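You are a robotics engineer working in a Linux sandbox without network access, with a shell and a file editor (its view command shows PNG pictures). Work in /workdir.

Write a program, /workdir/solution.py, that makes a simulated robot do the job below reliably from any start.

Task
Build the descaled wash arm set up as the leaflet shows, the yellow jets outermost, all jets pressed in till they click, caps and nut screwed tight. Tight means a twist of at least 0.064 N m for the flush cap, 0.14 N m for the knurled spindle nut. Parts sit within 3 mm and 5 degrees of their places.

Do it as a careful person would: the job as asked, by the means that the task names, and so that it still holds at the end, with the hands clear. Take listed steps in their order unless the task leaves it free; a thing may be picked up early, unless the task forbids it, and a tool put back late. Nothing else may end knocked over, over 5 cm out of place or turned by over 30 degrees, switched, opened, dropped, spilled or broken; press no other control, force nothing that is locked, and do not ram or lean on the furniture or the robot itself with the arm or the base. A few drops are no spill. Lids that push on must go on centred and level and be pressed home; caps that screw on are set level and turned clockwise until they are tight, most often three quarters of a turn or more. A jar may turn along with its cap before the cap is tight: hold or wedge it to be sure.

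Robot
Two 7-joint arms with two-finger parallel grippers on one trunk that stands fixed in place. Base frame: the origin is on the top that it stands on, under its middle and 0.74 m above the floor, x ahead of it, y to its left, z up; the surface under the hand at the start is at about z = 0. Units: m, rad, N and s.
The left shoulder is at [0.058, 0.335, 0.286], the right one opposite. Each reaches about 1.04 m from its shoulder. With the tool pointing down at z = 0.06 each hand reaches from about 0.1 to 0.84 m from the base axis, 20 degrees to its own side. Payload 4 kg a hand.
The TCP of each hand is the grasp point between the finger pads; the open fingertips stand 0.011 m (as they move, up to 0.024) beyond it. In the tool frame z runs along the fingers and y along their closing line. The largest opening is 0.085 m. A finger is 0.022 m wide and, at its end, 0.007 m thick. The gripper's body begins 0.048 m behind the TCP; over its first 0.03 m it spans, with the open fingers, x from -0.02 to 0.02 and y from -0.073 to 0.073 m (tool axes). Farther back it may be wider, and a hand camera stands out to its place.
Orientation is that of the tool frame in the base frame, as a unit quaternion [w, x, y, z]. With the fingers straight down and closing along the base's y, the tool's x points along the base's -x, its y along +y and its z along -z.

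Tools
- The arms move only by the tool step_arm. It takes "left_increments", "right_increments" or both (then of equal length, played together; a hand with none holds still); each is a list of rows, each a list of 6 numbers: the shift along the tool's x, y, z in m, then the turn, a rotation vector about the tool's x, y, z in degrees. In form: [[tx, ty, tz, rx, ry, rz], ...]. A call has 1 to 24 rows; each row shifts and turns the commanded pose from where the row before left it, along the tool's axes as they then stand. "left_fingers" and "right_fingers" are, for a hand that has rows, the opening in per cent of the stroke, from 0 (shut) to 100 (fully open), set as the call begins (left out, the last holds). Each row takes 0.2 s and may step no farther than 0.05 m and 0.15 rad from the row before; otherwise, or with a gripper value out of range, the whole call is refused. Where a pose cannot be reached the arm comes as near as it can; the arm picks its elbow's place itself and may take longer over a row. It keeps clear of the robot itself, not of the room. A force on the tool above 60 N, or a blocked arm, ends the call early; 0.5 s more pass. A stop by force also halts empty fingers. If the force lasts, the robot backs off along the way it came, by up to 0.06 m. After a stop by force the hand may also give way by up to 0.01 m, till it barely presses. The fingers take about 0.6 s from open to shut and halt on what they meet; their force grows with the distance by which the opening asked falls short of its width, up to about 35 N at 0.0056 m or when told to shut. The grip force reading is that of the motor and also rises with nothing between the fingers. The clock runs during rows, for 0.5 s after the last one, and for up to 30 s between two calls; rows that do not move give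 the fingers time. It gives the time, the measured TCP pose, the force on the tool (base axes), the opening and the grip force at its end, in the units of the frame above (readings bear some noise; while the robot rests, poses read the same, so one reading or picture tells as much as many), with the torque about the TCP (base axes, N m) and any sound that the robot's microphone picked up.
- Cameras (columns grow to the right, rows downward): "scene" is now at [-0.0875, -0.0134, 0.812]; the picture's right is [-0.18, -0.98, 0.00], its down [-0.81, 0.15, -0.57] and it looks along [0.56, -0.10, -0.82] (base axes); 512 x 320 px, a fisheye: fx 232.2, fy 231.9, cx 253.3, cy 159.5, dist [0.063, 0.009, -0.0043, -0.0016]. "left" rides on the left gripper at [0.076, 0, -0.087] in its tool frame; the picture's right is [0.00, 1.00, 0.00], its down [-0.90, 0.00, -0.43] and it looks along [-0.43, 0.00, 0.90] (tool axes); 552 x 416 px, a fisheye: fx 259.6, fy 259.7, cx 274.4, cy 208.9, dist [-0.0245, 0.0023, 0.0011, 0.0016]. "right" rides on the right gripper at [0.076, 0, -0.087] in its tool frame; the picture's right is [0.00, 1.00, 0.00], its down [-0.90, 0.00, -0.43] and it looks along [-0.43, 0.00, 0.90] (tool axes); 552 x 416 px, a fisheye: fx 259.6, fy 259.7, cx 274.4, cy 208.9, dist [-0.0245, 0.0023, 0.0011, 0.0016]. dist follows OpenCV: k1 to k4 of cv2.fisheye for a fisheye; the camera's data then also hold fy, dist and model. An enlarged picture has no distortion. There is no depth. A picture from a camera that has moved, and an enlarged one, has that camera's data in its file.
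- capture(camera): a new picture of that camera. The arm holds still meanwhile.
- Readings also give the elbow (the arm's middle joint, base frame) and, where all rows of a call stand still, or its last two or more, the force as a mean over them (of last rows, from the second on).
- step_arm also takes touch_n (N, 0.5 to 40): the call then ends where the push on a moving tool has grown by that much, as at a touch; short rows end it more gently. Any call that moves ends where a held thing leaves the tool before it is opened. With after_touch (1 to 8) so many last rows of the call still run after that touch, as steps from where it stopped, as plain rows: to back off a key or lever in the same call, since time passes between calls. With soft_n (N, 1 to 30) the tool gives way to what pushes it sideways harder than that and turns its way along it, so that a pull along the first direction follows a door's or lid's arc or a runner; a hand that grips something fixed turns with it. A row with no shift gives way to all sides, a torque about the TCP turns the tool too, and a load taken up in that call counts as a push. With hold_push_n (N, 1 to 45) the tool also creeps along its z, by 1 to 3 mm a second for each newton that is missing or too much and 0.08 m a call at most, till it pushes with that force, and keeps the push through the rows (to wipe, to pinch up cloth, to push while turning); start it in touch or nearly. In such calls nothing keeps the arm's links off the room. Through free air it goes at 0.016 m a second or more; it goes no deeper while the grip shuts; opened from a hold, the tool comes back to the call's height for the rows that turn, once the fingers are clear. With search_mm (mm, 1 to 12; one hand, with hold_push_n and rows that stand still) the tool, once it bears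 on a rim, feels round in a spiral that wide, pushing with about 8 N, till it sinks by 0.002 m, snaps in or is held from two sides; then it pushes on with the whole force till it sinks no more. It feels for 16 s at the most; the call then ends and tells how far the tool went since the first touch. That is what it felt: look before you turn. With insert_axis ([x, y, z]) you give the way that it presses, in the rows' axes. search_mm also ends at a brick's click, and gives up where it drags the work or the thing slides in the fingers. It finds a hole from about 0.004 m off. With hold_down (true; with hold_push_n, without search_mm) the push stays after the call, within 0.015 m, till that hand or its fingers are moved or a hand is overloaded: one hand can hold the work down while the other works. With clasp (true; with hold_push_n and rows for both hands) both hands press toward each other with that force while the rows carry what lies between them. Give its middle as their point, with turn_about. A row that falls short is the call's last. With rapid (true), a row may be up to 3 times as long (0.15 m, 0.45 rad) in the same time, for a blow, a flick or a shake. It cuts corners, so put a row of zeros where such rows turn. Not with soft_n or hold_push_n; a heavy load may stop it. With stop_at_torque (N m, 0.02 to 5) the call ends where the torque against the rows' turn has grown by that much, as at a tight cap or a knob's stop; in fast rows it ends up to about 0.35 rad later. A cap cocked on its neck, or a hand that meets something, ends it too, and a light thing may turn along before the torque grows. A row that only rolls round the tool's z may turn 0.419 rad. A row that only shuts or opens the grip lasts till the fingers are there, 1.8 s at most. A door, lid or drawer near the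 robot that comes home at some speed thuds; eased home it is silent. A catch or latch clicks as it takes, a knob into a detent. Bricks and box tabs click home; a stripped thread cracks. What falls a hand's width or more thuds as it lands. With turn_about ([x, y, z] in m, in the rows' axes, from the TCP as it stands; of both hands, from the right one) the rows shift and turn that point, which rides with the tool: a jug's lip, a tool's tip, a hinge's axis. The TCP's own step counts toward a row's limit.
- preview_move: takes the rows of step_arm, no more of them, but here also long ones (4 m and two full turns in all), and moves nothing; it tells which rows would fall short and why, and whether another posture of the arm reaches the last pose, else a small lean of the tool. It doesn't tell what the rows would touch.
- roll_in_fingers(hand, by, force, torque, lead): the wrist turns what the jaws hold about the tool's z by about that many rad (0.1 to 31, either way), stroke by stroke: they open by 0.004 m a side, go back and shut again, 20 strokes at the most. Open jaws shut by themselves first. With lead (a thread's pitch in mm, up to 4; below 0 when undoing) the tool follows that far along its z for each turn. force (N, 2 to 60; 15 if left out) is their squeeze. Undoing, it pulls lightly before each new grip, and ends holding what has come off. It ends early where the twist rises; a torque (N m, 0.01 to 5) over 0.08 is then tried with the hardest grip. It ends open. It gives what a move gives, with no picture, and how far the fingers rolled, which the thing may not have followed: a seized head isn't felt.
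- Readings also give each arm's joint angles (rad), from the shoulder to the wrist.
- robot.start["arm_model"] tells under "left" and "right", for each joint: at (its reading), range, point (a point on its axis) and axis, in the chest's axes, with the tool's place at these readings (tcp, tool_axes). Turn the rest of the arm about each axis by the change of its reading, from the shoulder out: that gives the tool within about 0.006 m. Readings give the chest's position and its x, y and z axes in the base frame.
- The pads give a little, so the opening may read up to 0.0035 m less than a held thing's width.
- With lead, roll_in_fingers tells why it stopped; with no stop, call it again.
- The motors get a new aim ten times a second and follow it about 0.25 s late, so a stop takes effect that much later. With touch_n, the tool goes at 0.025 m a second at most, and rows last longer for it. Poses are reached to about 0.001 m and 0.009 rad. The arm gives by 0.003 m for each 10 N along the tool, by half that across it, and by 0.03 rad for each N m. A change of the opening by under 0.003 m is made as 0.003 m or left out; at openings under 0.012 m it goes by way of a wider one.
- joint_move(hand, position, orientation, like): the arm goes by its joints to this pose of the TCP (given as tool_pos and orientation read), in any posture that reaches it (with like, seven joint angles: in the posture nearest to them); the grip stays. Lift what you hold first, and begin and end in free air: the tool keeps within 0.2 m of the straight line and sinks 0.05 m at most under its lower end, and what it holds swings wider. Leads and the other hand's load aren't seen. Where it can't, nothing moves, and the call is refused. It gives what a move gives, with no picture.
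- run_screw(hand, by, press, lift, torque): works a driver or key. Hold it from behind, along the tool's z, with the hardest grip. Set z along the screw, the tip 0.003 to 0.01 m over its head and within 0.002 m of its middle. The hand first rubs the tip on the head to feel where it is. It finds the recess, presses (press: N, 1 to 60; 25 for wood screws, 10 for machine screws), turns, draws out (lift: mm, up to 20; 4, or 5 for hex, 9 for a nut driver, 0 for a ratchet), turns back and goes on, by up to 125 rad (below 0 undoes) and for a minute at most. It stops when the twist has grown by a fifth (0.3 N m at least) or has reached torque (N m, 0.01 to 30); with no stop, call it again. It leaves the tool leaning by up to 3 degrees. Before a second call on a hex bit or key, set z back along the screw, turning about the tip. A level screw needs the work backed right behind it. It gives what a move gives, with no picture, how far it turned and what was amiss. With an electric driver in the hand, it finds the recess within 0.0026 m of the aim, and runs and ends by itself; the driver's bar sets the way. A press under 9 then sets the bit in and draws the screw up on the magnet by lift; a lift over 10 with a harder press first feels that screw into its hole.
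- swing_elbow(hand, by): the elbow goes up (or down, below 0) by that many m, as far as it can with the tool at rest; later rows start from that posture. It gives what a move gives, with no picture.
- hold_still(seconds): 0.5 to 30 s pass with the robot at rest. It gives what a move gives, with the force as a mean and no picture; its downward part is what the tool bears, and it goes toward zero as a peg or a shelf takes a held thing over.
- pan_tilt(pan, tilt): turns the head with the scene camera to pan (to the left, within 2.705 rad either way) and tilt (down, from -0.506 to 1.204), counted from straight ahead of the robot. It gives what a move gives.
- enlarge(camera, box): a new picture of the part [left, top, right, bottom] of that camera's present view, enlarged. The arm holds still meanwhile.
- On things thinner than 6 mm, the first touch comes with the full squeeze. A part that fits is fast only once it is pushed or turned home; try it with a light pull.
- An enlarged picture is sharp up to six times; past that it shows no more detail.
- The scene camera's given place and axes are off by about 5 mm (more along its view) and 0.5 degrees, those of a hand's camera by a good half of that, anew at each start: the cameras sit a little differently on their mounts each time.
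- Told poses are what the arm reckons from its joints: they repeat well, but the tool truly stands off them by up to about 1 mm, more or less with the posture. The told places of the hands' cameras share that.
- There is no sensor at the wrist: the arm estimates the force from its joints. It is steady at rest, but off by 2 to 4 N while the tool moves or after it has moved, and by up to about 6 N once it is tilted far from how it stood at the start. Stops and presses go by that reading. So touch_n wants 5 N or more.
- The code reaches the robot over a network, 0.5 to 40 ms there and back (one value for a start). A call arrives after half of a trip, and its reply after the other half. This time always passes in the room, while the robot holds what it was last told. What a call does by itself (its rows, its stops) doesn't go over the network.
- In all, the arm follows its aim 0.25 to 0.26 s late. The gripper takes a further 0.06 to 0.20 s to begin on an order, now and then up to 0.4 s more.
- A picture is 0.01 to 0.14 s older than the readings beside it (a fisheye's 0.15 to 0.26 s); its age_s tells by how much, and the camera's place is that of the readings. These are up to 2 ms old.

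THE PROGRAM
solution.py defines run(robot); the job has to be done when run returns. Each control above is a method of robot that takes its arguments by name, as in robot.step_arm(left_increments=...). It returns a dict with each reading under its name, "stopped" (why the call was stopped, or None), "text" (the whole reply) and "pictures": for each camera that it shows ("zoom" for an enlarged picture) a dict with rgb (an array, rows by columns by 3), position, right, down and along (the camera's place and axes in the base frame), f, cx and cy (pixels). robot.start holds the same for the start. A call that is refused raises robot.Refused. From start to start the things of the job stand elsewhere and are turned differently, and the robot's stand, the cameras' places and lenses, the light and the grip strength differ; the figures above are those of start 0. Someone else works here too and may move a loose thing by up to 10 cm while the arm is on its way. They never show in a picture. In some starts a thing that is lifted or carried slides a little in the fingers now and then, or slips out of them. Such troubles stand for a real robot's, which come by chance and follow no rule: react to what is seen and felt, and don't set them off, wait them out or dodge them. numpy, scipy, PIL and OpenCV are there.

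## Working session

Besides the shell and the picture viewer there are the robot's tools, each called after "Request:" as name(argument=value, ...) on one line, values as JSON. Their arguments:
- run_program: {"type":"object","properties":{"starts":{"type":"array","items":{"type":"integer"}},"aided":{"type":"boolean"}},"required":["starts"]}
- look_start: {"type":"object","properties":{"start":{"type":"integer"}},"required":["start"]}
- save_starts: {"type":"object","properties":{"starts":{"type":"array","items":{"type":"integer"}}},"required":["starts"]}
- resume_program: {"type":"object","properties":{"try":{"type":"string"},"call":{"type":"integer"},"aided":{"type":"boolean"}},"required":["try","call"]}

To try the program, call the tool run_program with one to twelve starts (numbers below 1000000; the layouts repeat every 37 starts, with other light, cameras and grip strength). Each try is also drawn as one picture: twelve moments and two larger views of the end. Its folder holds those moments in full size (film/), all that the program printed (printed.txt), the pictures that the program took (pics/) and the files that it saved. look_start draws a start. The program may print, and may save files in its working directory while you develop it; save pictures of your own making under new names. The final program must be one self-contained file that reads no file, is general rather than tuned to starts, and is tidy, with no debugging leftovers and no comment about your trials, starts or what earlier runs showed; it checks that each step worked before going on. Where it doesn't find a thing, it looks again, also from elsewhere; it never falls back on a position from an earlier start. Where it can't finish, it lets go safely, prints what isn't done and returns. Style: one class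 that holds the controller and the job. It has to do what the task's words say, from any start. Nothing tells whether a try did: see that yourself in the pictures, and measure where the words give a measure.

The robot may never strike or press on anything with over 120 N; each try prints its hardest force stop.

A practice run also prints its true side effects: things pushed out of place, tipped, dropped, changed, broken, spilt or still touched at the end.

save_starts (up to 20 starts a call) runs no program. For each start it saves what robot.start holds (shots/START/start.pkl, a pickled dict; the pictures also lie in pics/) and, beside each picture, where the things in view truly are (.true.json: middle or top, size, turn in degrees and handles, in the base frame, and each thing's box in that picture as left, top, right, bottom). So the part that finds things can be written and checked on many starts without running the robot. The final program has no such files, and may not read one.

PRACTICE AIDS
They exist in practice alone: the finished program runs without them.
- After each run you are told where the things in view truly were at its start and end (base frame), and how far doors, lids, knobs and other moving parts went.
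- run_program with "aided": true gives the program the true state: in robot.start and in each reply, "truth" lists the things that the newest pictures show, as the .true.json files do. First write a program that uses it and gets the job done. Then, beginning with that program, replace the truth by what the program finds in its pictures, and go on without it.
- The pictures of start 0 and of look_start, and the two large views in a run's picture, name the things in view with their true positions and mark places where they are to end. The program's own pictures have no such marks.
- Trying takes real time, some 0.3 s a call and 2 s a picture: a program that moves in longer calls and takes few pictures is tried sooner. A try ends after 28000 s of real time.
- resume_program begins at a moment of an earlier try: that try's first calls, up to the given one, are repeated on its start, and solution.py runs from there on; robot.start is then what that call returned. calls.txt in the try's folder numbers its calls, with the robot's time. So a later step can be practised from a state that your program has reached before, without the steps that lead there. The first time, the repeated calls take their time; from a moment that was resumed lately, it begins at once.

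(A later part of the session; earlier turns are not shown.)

```bash
cd /workdir; ls; ls src dev; wc -l src/*; cat mk; cat pp; cat dev/build.py
```

```text
__pycache__
dev
mc
mk
pics
pp
runs
shots
solution.py
src
start0
dev:
base.py
build.py
cal.pkl
cal.py
d1.py
e1.py
ed.py
final_040.py
final_candidate.py
kin0.py
legs.py
m1.py
m2.py
m3.py
mc.py
meas.py
mech.py
mech_old.py
mont.py
off.py
ortho.py
plates.pkl
run.py
src_037
src_040
src_draw
truth.py

src:
00_head.py
10_kin.py
20_world.py
30_move.py
40_pic.py
41_look.py
42_fit.py
43_find.py
44_track.py
50_plan.py
60_hand.py
70_job.py
   288 src/00_head.py
   121 src/10_kin.py
   124 src/20_world.py
   153 src/30_move.py
    94 src/40_pic.py
    62 src/41_look.py
   143 src/42_fit.py
   167 src/43_find.py
   127 src/44_track.py
   191 src/50_plan.py
   245 src/60_hand.py
   266 src/70_job.py
  1981 total
#!/bin/bash
# ./mk [run call]  builds the dev program, optionally for a resume
cd /workdir; python3 dev/build.py mech.py run.py
if [ -n "$1" ]; then echo "RESUME=('$1',$2)" >> solution.py; fi
python3 -m py_compile solution.py
#!/bin/bash
OMP_NUM_THREADS=1 OPENBLAS_NUM_THREADS=1 PYTHONPATH=$PYTHONPATH:/workdir/dev exec python3 "$@"
import sys,glob
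def build(extra=(),final=False):
    txt=''.join(open(f).read() for f in sorted(glob.glob('/workdir/src/[0-9]*.py')))
    for e in extra: txt+='\n\n'+open('/workdir/dev/'+e).read()
    return txt
def load(extra=()):
    import types
    txt=build(extra); open('/tmp/built.py','w').write(txt)
    m=types.ModuleType('sol'); exec(compile(txt,'/tmp/built.py','exec'),m.__dict__); return m
if __name__=='__main__':
    open('/workdir/solution.py','w').write(build(sys.argv[1:]))
```

```bash
cd /workdir; python3 dev/build.py; python3 -m py_compile solution.py; cat src/00_head.py src/10_kin.py
```

```text
"""Builds the wash arm set on its spindle, in the order of the leaflet.

Lengths are in mm and poses are 4 x 4 matrices in the base frame. A part's frame has its origin in
the middle of its foot and z along its axis; a wash arm's y runs along its bar. The plate's frame
stands on the table under the spindle, with y along the plate and x toward the leaflet.
"""
import itertools
import math
from types import SimpleNamespace as Record

import cv2
import numpy as np
from scipy.optimize import least_squares
from scipy.sparse.csgraph import dijkstra
from scipy.spatial.transform import Rotation

HANDS = ('left', 'right')
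EX, EY, UP = np.eye(3)
FULL_OPENING = 85.0
FAR = 60.0  # gaps are not told apart beyond this


def round_shape(profile, circles, band, lowest, bore=0.0, symmetric=False):
    """A round part. profile: (radius, height) from the foot to the top; circles: those that show as edges; band: the
    heights that the pads may hold; lowest: how far down the pads may reach when the part is set on its place."""
    around = np.array([(math.cos(turn), math.sin(turn), 0) for turn in np.arange(16) * math.pi / 8])
    radii, heights = np.transpose(profile)
    core = [0.75 * np.interp(z, heights, radii) * around[::2] + z * UP for z in np.linspace(2, heights[-1] - 2, 4)]
    return Record(profile=profile, circles=circles, band=band, lowest=lowest, bore=bore, symmetric=symmetric,
                  radius=radii.max(), height=heights[-1], core=np.vstack(core),
                  rings=np.array([radius * around + z * UP for radius, z in profile]))


JET = round_shape([(4, 0), (5, 1.3), (5, 9), (9.5, 9), (9.5, 21), (6, 26)],
                  [(4, 0), (9.5, 9), (9.5, 21), (6, 26), (2.75, 26)], (10, 21), 2.0)
SHAPES = {
    'washer': round_shape([(15.9, 0), (15.9, 8)], [(15.9, 0.2), (15.9, 7.9), (6.45, 0.5), (6.45, 7.5)],
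                          (0.5, 7.5), 1.3, bore=6.7, symmetric=True),
    'spacer': round_shape([(15.9, 0), (15.9, 24)], [(15.9, 0.2), (15.9, 23.9), (6.5, 0.7), (6.5, 23.3)],
                          (6, 23.5), 4.0, bore=6.8, symmetric=True),
    'bush': round_shape([(9.55, 0), (9.7, 18), (14.95, 18), (14.95, 27)],
                        [(9.55, 0.2), (14.95, 18.1), (14.95, 26.9), (6.7, 1.2), (6.7, 25.8)],
                        (18, 26.5), 19.0, bore=7.1),
    'cap': round_shape([(14.1, 0), (14.1, 16), (12, 18)], [(14.1, 0.3), (14.1, 16), (12, 18), (10.2, 0)], (3, 16), 3.0),
    'nut': round_shape([(15.9, 0), (15.9, 20), (5, 22)], [(15.9, 0.5), (15.9, 20), (5.5, 0)], (3, 19), 3.0),
    'red jet': JET,
    'yellow jet': JET,
}
HUES = {'red jet': 'red', 'yellow jet': 'yellow', 'bush': 'yellow', 'spacer': 'green', 'board': 'blue'}

# Wash arms: half length, half width and height of the bar, radius and height of the hub, and the
# studs (ports or nozzles) with their places along the bar, radius and top.
BARS = {
    'wide arm': Record(reach=200, side=18, deck=20, radius=23, height=23, studs=(52, 92, 132, 178), stud=9.5,
                       stud_top=30),
    'thin arm': Record(reach=188, side=8, deck=15, radius=17, height=24, studs=(70, 115, 160), stud=5,
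                       stud_top=21),
}
# The blue boards: the stretch of the plate's y in which each is sought, its half length and width, its blocks as
# x and y ranges and top, and its posts as x, y, radius and top.
BOARDS = [
    Record(zone=(-470, -140), size=(125, 62.5), blocks=[((-125, 125), (-62.5, 62.5), 8.5)],
           posts=[(x, y, 9, 19) for x in (-93, -31, 31) for y in (-30, 30)]),
    Record(zone=(140, 470), size=(125, 62.5), blocks=[((-125, 125), (-62.5, 62.5), 8.5)],
           posts=[(80, 32, 5.5, 24), (-80, -32, 5.5, 24)]),
    Record(zone=(-210, 210), size=(62, 110), posts=[],
           blocks=[((-60, 60), (-100, 100), 5), ((-65, 65), (90, 110), 14), ((-65, 65), (-110, -90), 14)]),
]
# The leaflet leans back from its lower edge. Its boldest print, as strokes from and to (up the sheet, along it).
LEAFLET_LEAN, LEAFLET_HEIGHT, LEAFLET_REACH = 29.0, 302.0, 211.0
LEAFLET_PRINT = [((40, -50), (40, -192)), ((60, -50), (60, -192)), ((58, 100), (23, -16)), ((288, 200), (288, 20)),
                 ((236, 197), (218, 134))]
# The leaflet's steps: the part, its place along the plate and the height of its foot.
STEPS = [('washer', 0, 30), ('wide arm', 0, 38), ('bush', 0, 44), ('red jet', -52, 59), ('red jet', 52, 59),
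         ('red jet', -92, 59), ('red jet', 92, 59), ('yellow jet', -132, 59), ('yellow jet', 132, 59),
         ('cap', -178, 58), ('cap', 178, 58), ('spacer', 0, 71), ('thin arm', 0, 95), ('bush', 0, 101),
         ('washer', 0, 128), ('nut', 0, 137)]
PRESSED = ('bush', 'red jet', 'yellow jet')
STARTED = {'bush': 18, 'red jet': 4, 'yellow jet': 4, 'cap': 5.5, 'nut': 12}  # the height left to press or to screw
TWISTS = {'cap': 0.15, 'nut': 0.25}  # N m, well over what counts as tight
PITCHES = {'cap': 2.0, 'nut': 1.5}
SLANTS = (0, 25, 35, 45, 55, 64)  # of the tool against a round part that it sets upright
SWEEP = [(-70, -360), (210, -360), (210, -120), (-90, -120), (-90, 120), (210, 120), (210, 360), (-70, 360)]
OUTSKIRTS = [(-120, -640), (160, -640), (400, -520), (400, 380), (160, 500), (-120, 500), (-220, 0)]
LOOKALIKES = (('red jet',), ('yellow jet', 'bush'), ('spacer',), ('cap', 'washer', 'nut'))
HAND_OUTLINE = np.array([(0, 0, 0, 40), (0, 40, -55, 42), (0, -40, -55, 42), (0, 0, -110, 60), (75, 0, -105, 35),
                         (50, 0, -152, 52), (0, 0, -200, 52), (0, 0, -260, 52)])  # spheres in the tool frame
MAST = np.array([(0, 0, 90), (-160, 0, 735)])  # the pole that bears the scene camera
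SPINDLE_TOP, THREAD_FOOT, CRADLE_TOP, SHOULDER_TOP = 151.0, 136.0, 57.0, 30.0
ON_TABLE, ON_ARM = 13.0, 68.0  # heights of the middles of loose parts
LEFT_WALL, BACK_WALL, TABLE_EDGE = 595.0, 520.0, -300.0  # in the plate's frame


def unit(vector):
    vector = np.asarray(vector, float)
    return vector / np.maximum(np.linalg.norm(vector, axis=-1, keepdims=True), 1e-12)


def frame(origin=(0, 0, 0), axes=np.eye(3)):
    """Pose(s) from origin(s) and rotation(s)."""
    origin, axes = np.asarray(origin, float), np.asarray(axes, float)
    pose = np.zeros(np.broadcast_shapes(origin.shape[:-1], axes.shape[:-2]) + (4, 4))
    pose[..., :3, :3], pose[..., :3, 3], pose[..., 3, 3] = axes, origin, 1
    return pose


def turned(axis, degrees):
    """Pose(s) turned about an axis through the origin."""
    return frame(axes=Rotation.from_rotvec(np.multiply.outer(degrees, axis), degrees=True).as_matrix())


def raised(pose, height):
    return frame(np.multiply.outer(height, UP)) @ pose


def carry(pose, points):
    """Points given in a frame, in that frame's parent."""
    return np.asarray(points, float) @ np.swapaxes(pose[..., :3, :3], -1, -2) + (
        pose[:3, 3] if pose.ndim == 2 else pose[..., None, :3, 3])


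def along(origin, axis):
    """Frame with z on the axis and x as far up as it can be."""
    axis = unit(axis)
    side = unit(np.cross(axis, UP if abs(axis[2]) < 0.9999 else EX))
    return frame(origin, np.column_stack([np.cross(side, axis), side, axis]))


def table_grid(pose, x, y, pitch, height):
    """Level grid of points in a frame; rows run along its x, columns along its y."""
    return carry(pose, np.stack(np.meshgrid(np.arange(*x, pitch), np.arange(*y, pitch), [height], indexing='ij'),
                                axis=-1)[:, :, 0])


def angle_between(first, second):
    return np.degrees(np.arccos(np.clip(np.sum(unit(first) * unit(second), axis=-1), -1, 1)))


def block(pose, x, y, z, rounding=0.0):
    """Solid that spans the given (from, to) ranges in a frame, with rounded upright edges."""
    spans = np.sort([x, y, z]).astype(float)
    centre, half = carry(pose, spans.mean(axis=1)), np.ptp(spans, axis=1) / 2
    extent = np.abs(pose[:3, :3]) @ half
    return Record(centre=centre, axes=pose[:3, :3], half=half - (rounding, rounding, 0), rounding=rounding,
                  low=centre - extent, high=centre + extent)


def post(pose, x, y, radius, z):
    return block(pose, (x - radius, x + radius), (y - radius, y + radius), z, radius)


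def solid_distance(solid, points):
    x, y, z = (np.abs((points - solid.centre) @ solid.axes) - solid.half).T
    flat = np.hypot(np.maximum(x, 0), np.maximum(y, 0)) + np.minimum(np.maximum(x, y), 0) - solid.rounding
    return np.hypot(np.maximum(flat, 0), np.maximum(z, 0)) + np.minimum(np.maximum(flat, z), 0)


def sphere_gaps(centres, radii, solids, far=FAR):
    """Gap from each sphere to the nearest solid."""
    points, radii = centres.reshape(-1, 3), np.broadcast_to(radii, centres.shape[:-1]).ravel()
    gaps = np.full(len(points), far)
    if len(points):
        low, high = points.T - (radii + far), points.T + (radii + far)
        least, most = low.min(axis=1), high.max(axis=1)
        for solid in solids:
            if (least < solid.high).all() and (most > solid.low).all():
                near = np.flatnonzero(low[2] < solid.high[2])
                for k in (1, 0):
                    near = near[(low[k, near] < solid.high[k]) & (high[k, near] > solid.low[k])]
                gaps[near] = np.minimum(gaps[near], solid_distance(solid, points[near]) - radii[near])
    return gaps.reshape(centres.shape[:-1])


def segment_distance(points, start, end):
    run, offset = end - start, points - start
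    share = np.clip(np.sum(offset * run, axis=-1) / np.maximum(np.sum(run * run, axis=-1), 1e-9), 0, 1)
    return np.linalg.norm(offset - share[..., None] * run, axis=-1)


def fingertip(opening):
    """How far the fingertips stand beyond the TCP."""
    return math.sqrt(57.05 ** 2 - (opening / 2 - 5) ** 2) - 32.3


def hand_spheres(opening):
    """The fingers and the rest of the hand as spheres (x, y, z, radius) in the tool frame."""
    tip, face = fingertip(opening), opening / 2
    finger = [(x, face + 3.5, tip - z, 3.5) for x in (-7.5, -2.5, 2.5, 7.5) for z in (3.5, 9, 15, 22, 30)]
    finger += [(x, face + y, tip - 0.5, 0.5) for x in (-10.5, 0, 10.5) for y in (0.5, 6.5)]
    finger += [(0, face + 6.5, tip - z, 7) for z in (13, 21, 29)]
    finger += [(x, face + 12, tip - 7, 1) for x in (-6, 6)]
    side = [(x, y, z, 9) for x in (-12.5, 0, 12.5) for y, z in np.linspace((14, -75), (face + 8, tip - 44), 5)]
    side += [(0, y, z, 15) for y, z in np.linspace((face + 18, tip - 50), (51, -80), 3)]
    side += [(0, 34, -84, 17), (0, 14, -62, 16), (0, 26, -68, 16), (0, 14, -85, 22)]
    side += [(-47, 8, -91, 13), (-47, 8, -110, 13), (-30, 8, -91, 13), (62, 30, -152, 22), (24, 14, -112, 14),
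             (-24, 14, -112, 14), (0, 27, -112, 14)]
    middle = [(0, 0, -62, 16), (28, 0, -112, 14), (80, 0, -98, 26), (55, 0, -118, 20), (62, 0, -152, 22),
              (0, 0, -140, 44), (0, 0, -175, 50), (0, 0, -215, 52), (0, 0, -260, 54), (0, 0, -309, 62)]
    mirror = (1, -1, 1, 1)
    return np.vstack([finger, np.multiply(finger, mirror)]), np.vstack([side, np.multiply(side, mirror), middle])


def lathe(profile, circles, x=0, y=0, bore=0):
    """Round piece of a figure, with the circles that show on it; both as (radius, height)."""
    return Record(profile=np.array(profile, float), circles=circles, spot=np.array([x, y, 0.0]), bore=bore)


def figure(pitch, lathes, box=None, rounding=0.0):
    """What a thing looks like: round pieces and perhaps a box with rounded edges. Its circles are kept as points,
    pitch apart, each with the circle's direction there."""
    circles = []
    for piece in lathes:
        for radius, height in piece.circles:
            out = turned(UP, np.linspace(0, 360, 8 + round(6 * radius / pitch), endpoint=False))[:, :3, 0]
            circles.append(np.hstack([piece.spot + radius * out + height * UP, np.cross(UP, out)]))
    height = max(piece.profile[-1, 1] for piece in lathes)
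    return Record(pitch=pitch, lathes=lathes, circles=np.vstack(circles), height=height, rounding=rounding,
                  box=box and np.array(box, float) + (rounding, -rounding))


def strokes(start, end, pitch):
    """Points along a line, each with the line's direction."""
    count = max(1, round(np.linalg.norm(end - start) / pitch))
    return np.hstack([start + np.outer(np.arange(0.5, count) / count, end - start),
                      np.tile(unit(end - start), (count, 1))])


def outlines(thing, eye):
    """Yields the straight outlines of a figure, as seen from a place in its frame."""
    for piece in thing.lathes:
        x, y, z = eye - piece.spot
        for (lower, low), (upper, high) in zip(piece.profile, piece.profile[1:]):
            cos = (lower + (upper - lower) * (z - low) / (high - low)) / (math.hypot(x, y) + 1e-9) if high > low else 1
            for turn in math.atan2(y, x) + math.acos(cos) * np.array([-1, 1]) if abs(cos) < 1 else ():
                out = np.array([math.cos(turn), math.sin(turn), 0])
                yield strokes(piece.spot + lower * out + low * UP, piece.spot + upper * out + high * UP, thing.pitch)
    if thing.box is not None:
        middle = thing.box.mean(axis=1)
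        for start, end in itertools.combinations(np.array(list(itertools.product(*thing.box))), 2):
            faces = np.sign((start + end) / 2 - middle)
            if np.count_nonzero(faces) == 2 and np.sum((eye - start) * faces > 0) == 1:
                out = unit(np.cross(end - start, eye - start))
                out *= thing.rounding * np.sign(out @ faces)
                yield strokes(start + out, end + out, 2 * thing.pitch)


def visible(thing, points, eye):
    """Which points of a figure it does not itself hide from a place in its frame."""
    rays = points[:, None] + unit(eye - points)[:, None] * (1.8 * thing.height * np.linspace(0.09, 1, 16)[:, None] ** 2)
    inside = np.zeros(rays.shape[:2], bool)
    if thing.box is not None:
        inside |= ((rays > thing.box[:, 0]) & (rays < thing.box[:, 1])).all(axis=2)
    for piece in thing.lathes:
        radii, heights = piece.profile.T
        out = np.hypot(*(rays - piece.spot).T[:2]).T
        inside |= (out >= piece.bore) & (out < np.interp(rays[..., 2], heights, radii, 0, 0) - 0.03)
    return ~inside.any(axis=1)


def visible_edges(thing, eye):
    edges = np.vstack([thing.circles, *outlines(thing, eye)])
    edges = edges[visible(thing, edges[:, :3], eye)]
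    return edges[:, :3], edges[:, 3:]


SIDES = list(itertools.product((-1, 1), repeat=2))
FIGURES = {kind: figure(1.5, [lathe(shape.profile, shape.circles, bore=shape.bore)]) for kind, shape in SHAPES.items()}
FIGURES['plate'] = figure(
    2, [lathe([(22, 18), (14, 19), (14, 30), (6, 30), (6, 136), (5, 136), (5, 151)],
              [(22, 18), (14, 30.1), (3.9, 151.3)])]
    + [lathe([(0, 10)], [(4.9, 11.7)], 24 * x, 185 * y) for x, y in SIDES], ((-35, 35), (-200, 200), (0, 10)), 2)
FIGURES['wide arm'] = figure(
    2.5, [lathe([(22.8, 0), (22.8, 23)], [(22.8, 23), (10.5, 23)])]
    + [lathe([(9.3, 20), (9.3, 29.4)], [(9.3, 29.4), (5.3, 28.8)], y=side * y, bore=7)
       for side in (-1, 1) for y in (52, 92, 132)]
    + [lathe([(8.5, 20), (8.5, 29)], [(5.5, 29)], y=side * 178) for side in (-1, 1)],
    ((-18, 18), (-199.5, 199.5), (1, 19.5)), 3)
FIGURES['thin arm'] = figure(
    2.5, [lathe([(16.8, 0), (16.8, 23.6)], [(16.8, 23.6), (10.8, 23.6)])]
    + [lathe([(4.6, 17.8), (2, 23.8)], [(4.6, 18.8)], y=side * y) for side in (-1, 1) for y in (70, 115, 160)],
    ((-8, 8), (-187.5, 187.5), (2, 14)), 2)
TILTS = np.array([turned(UP, yaw) @ turned(EY, tilt) for tilt in range(0, 181, 15) for yaw in np.linspace(
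    0, 360, max(1, round(24 * math.sin(math.radians(tilt)))), endpoint=False)])
CAMERA = frame((76, 0, -87)) @ turned(EY, -25.5) @ turned(UP, 90)  # a hand camera in the tool frame


class Trouble(Exception):
    """A step did not work."""


class WashArmJob:
    def __init__(self, robot):
        self.robot, self.state = robot, robot.start
        self.random = np.random.default_rng(0)
        self.arms = {hand: self.arm_geometry(hand) for hand in HANDS}
        self.mounts = {camera: np.eye(4) for camera in HANDS + ('scene',)}
        self.offsets = {camera: np.zeros(3) for camera in self.mounts}  # how far told places are off
        self.plate = None
        self.stand = [block(np.eye(4), (-3000, 3000), (-3000, 3000), (-100, 0)), post(np.eye(4), 0, 0, 47, (0, 80)),
                      block(np.eye(4), (-115, 70), (-38, 38), (70, 120)), post(np.eye(4), -120, 0, 100, (720, 920)),
                      post(along(MAST[0], MAST[1] - MAST[0]), 0, 0, 25, (0, 670))]
        self.stand += [post(np.eye(4), *arm.base[:2], 50, (0, 200)) for arm in self.arms.values()]
        self.room, self.fixtures, self.parts = [], [], []
        self.held, self.parked = None, None
        self.done, self.attempt, self.setbacks, self.used = 0, None, [], []
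        self.lenses = {camera: self.picture(camera, shot) for camera, shot in self.state['pictures'].items()}

    # ---- Readings and kinematics

    def call(self, name, **arguments):
        reply = getattr(self.robot, name)(**arguments)
        if 'left_tool_pos' in reply:
            self.state = reply
        return reply

    def tool(self, hand):
        w, x, y, z = self.state[hand + '_orientation']
        return frame(np.multiply(self.state[hand + '_tool_pos'], 1000) - self.offsets[hand],
                     Rotation.from_quat([x, y, z, w]).as_matrix())

    def joints(self, hand):
        return np.array(self.state[hand + '_joint angles'])

    def opening(self, hand):
        return min(self.state[hand + '_finger_gap'] * 1000, FULL_OPENING)

    def force(self, hand):
        return np.array(self.state[hand + '_ft_force'])

    def arm_geometry(self, hand):
        """The arm with all joints at zero, where it stands straight up."""
        model = self.state['arm_model'][hand]
        points = 1000 * (np.vstack([model['point'], model['tcp']]) + self.state['chest position'])
        axes = unit(model['axis'])
        for k, angle in enumerate(model['at']):
            back = Rotation.from_rotvec(-angle * axes[k])
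            points[k + 1:] = points[k] + back.apply(points[k + 1:] - points[k])
            axes[k:] = back.apply(axes[k:])
        return Record(base=points[0], links=np.diff(points, axis=0), signs=np.round(axes.sum(axis=1)),
                      limits=np.array(model['range']), shoulder=np.append(points[0, :2], points[1, 2]),
                      lengths=np.diff(points[[1, 3, 5, 7], 2]))

    def chain(self, hand, postures):
        """Tool poses, joint places and joint axes for rows of joint angles."""
        arm, count = self.arms[hand], len(postures)
        x, y, z = np.tile(np.eye(3)[:, None], (1, count, 1))
        place, places, axes = np.tile(arm.base - self.offsets[hand], (count, 1)), [], []
        for k, link in enumerate(arm.links):
            angle = arm.signs[k] * postures[:, k, None]
            cos, sin = np.cos(angle), np.sin(angle)
            places.append(place)
            axes.append(arm.signs[k] * (y if k % 2 else z))
            if k % 2:
                z, x = cos * z + sin * x, cos * x - sin * z
            else:
                x, y = cos * x + sin * y, cos * y - sin * x
            place = place + x * link[0] + y * link[1] + z * link[2]
        return frame(place, np.stack([-x, -y, z], axis=-1)), np.stack(places, axis=1), np.stack(axes, axis=1)

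    def follow(self, hand, postures, goals, rounds=4):
        """The least joint motion to nearby tool poses, and whether it gets there."""
        for _ in range(rounds):
            poses, places, axes = self.chain(hand, postures)
            jacobian = np.concatenate([np.cross(axes, poses[:, None, :3, 3] - places) / 300, axes], axis=2)
            error = np.hstack([(goals[..., :3, 3] - poses[:, :3, 3]) / 300,
                               np.cross(poses[:, :3, :3], goals[..., :3, :3], axis=-2).sum(axis=2) / 2])
            normal = jacobian.transpose(0, 2, 1) @ jacobian + 1e-4 * np.eye(6)
            step = (jacobian @ np.linalg.solve(normal, error[..., None]))[..., 0]
            postures = postures + step / np.maximum(np.abs(step).max(axis=1, keepdims=True) / 0.4, 1)
        return postures, np.abs(error).max(axis=1) < 5e-3

    def rough_postures(self, hand, poses):
        """Joint angles all round the elbow's circle, for an arm without offsets, with each one's pose number."""
        arm = self.arms[hand]
        upper, fore, last = arm.lengths
        swivels = np.radians(np.arange(-105, 106, 15))
        line = poses[:, :3, 3] - last * poses[:, :3, 2] - arm.shoulder
        span = np.linalg.norm(line, axis=1)
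        index = np.repeat(np.flatnonzero((span > 238) & (span < upper + fore - 4)), len(swivels))
        swivel, line, span = np.resize(swivels, len(index))[:, None], line[index], span[index, None]
        ahead = line / span
        above = unit(UP - ahead * ahead[:, 2:])
        inner = (upper ** 2 - fore ** 2 + span ** 2) / (2 * span)
        elbow = ahead * inner + np.sqrt(upper ** 2 - inner ** 2) * (
            above * np.cos(swivel) + np.cross(ahead, above) * np.sin(swivel))
        first, second = unit(elbow), unit(line - elbow)
        hinge = unit(np.cross(first, second))
        shoulder = np.stack([np.cross(hinge, first), hinge, first], axis=2)
        wrist = np.stack([np.cross(hinge, second), hinge, second], axis=1) @ (poses[index, :3, :3] * (-1, -1, 1))

        def euler(turns):
            return [np.arctan2(turns[:, 1, 2], turns[:, 0, 2]), np.arccos(np.clip(turns[:, 2, 2], -1, 1)),
                    np.arctan2(turns[:, 2, 1], -turns[:, 2, 0])]
        angles = np.column_stack(euler(shoulder) + [np.radians(angle_between(first, second))] + euler(wrist))
        angles = np.vstack([angles, angles * (1, -1, 1, 1, 1, 1, 1) + (np.pi, 0, np.pi, 0, 0, 0, 0)])
        return (angles * arm.signs + np.pi) % (2 * np.pi) - np.pi, np.tile(index, 2)

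    def slack(self, hand, postures):
        limits = self.arms[hand].limits
        return np.minimum(postures - limits[:, 0], limits[:, 1] - postures)

    def droops(self, hand, postures):
        """Where the elbow hangs low. The arm may lift it from such a posture, into one that was not checked."""
        elbow, wrist = (self.chain(hand, postures)[1][:, (3, 5)] - self.arms[hand].shoulder).transpose(1, 0, 2)
        return (angle_between(np.cross(wrist, elbow), np.cross(wrist, UP)) > 60) & (elbow[:, 2] < wrist[:, 2])

    def wrist_room(self, hand, posture):
        """How many rad the wrist can still roll in the sense that tightens a screw."""
        return self.arms[hand].limits[6, 1] - self.arms[hand].signs[6] * posture[6]
```

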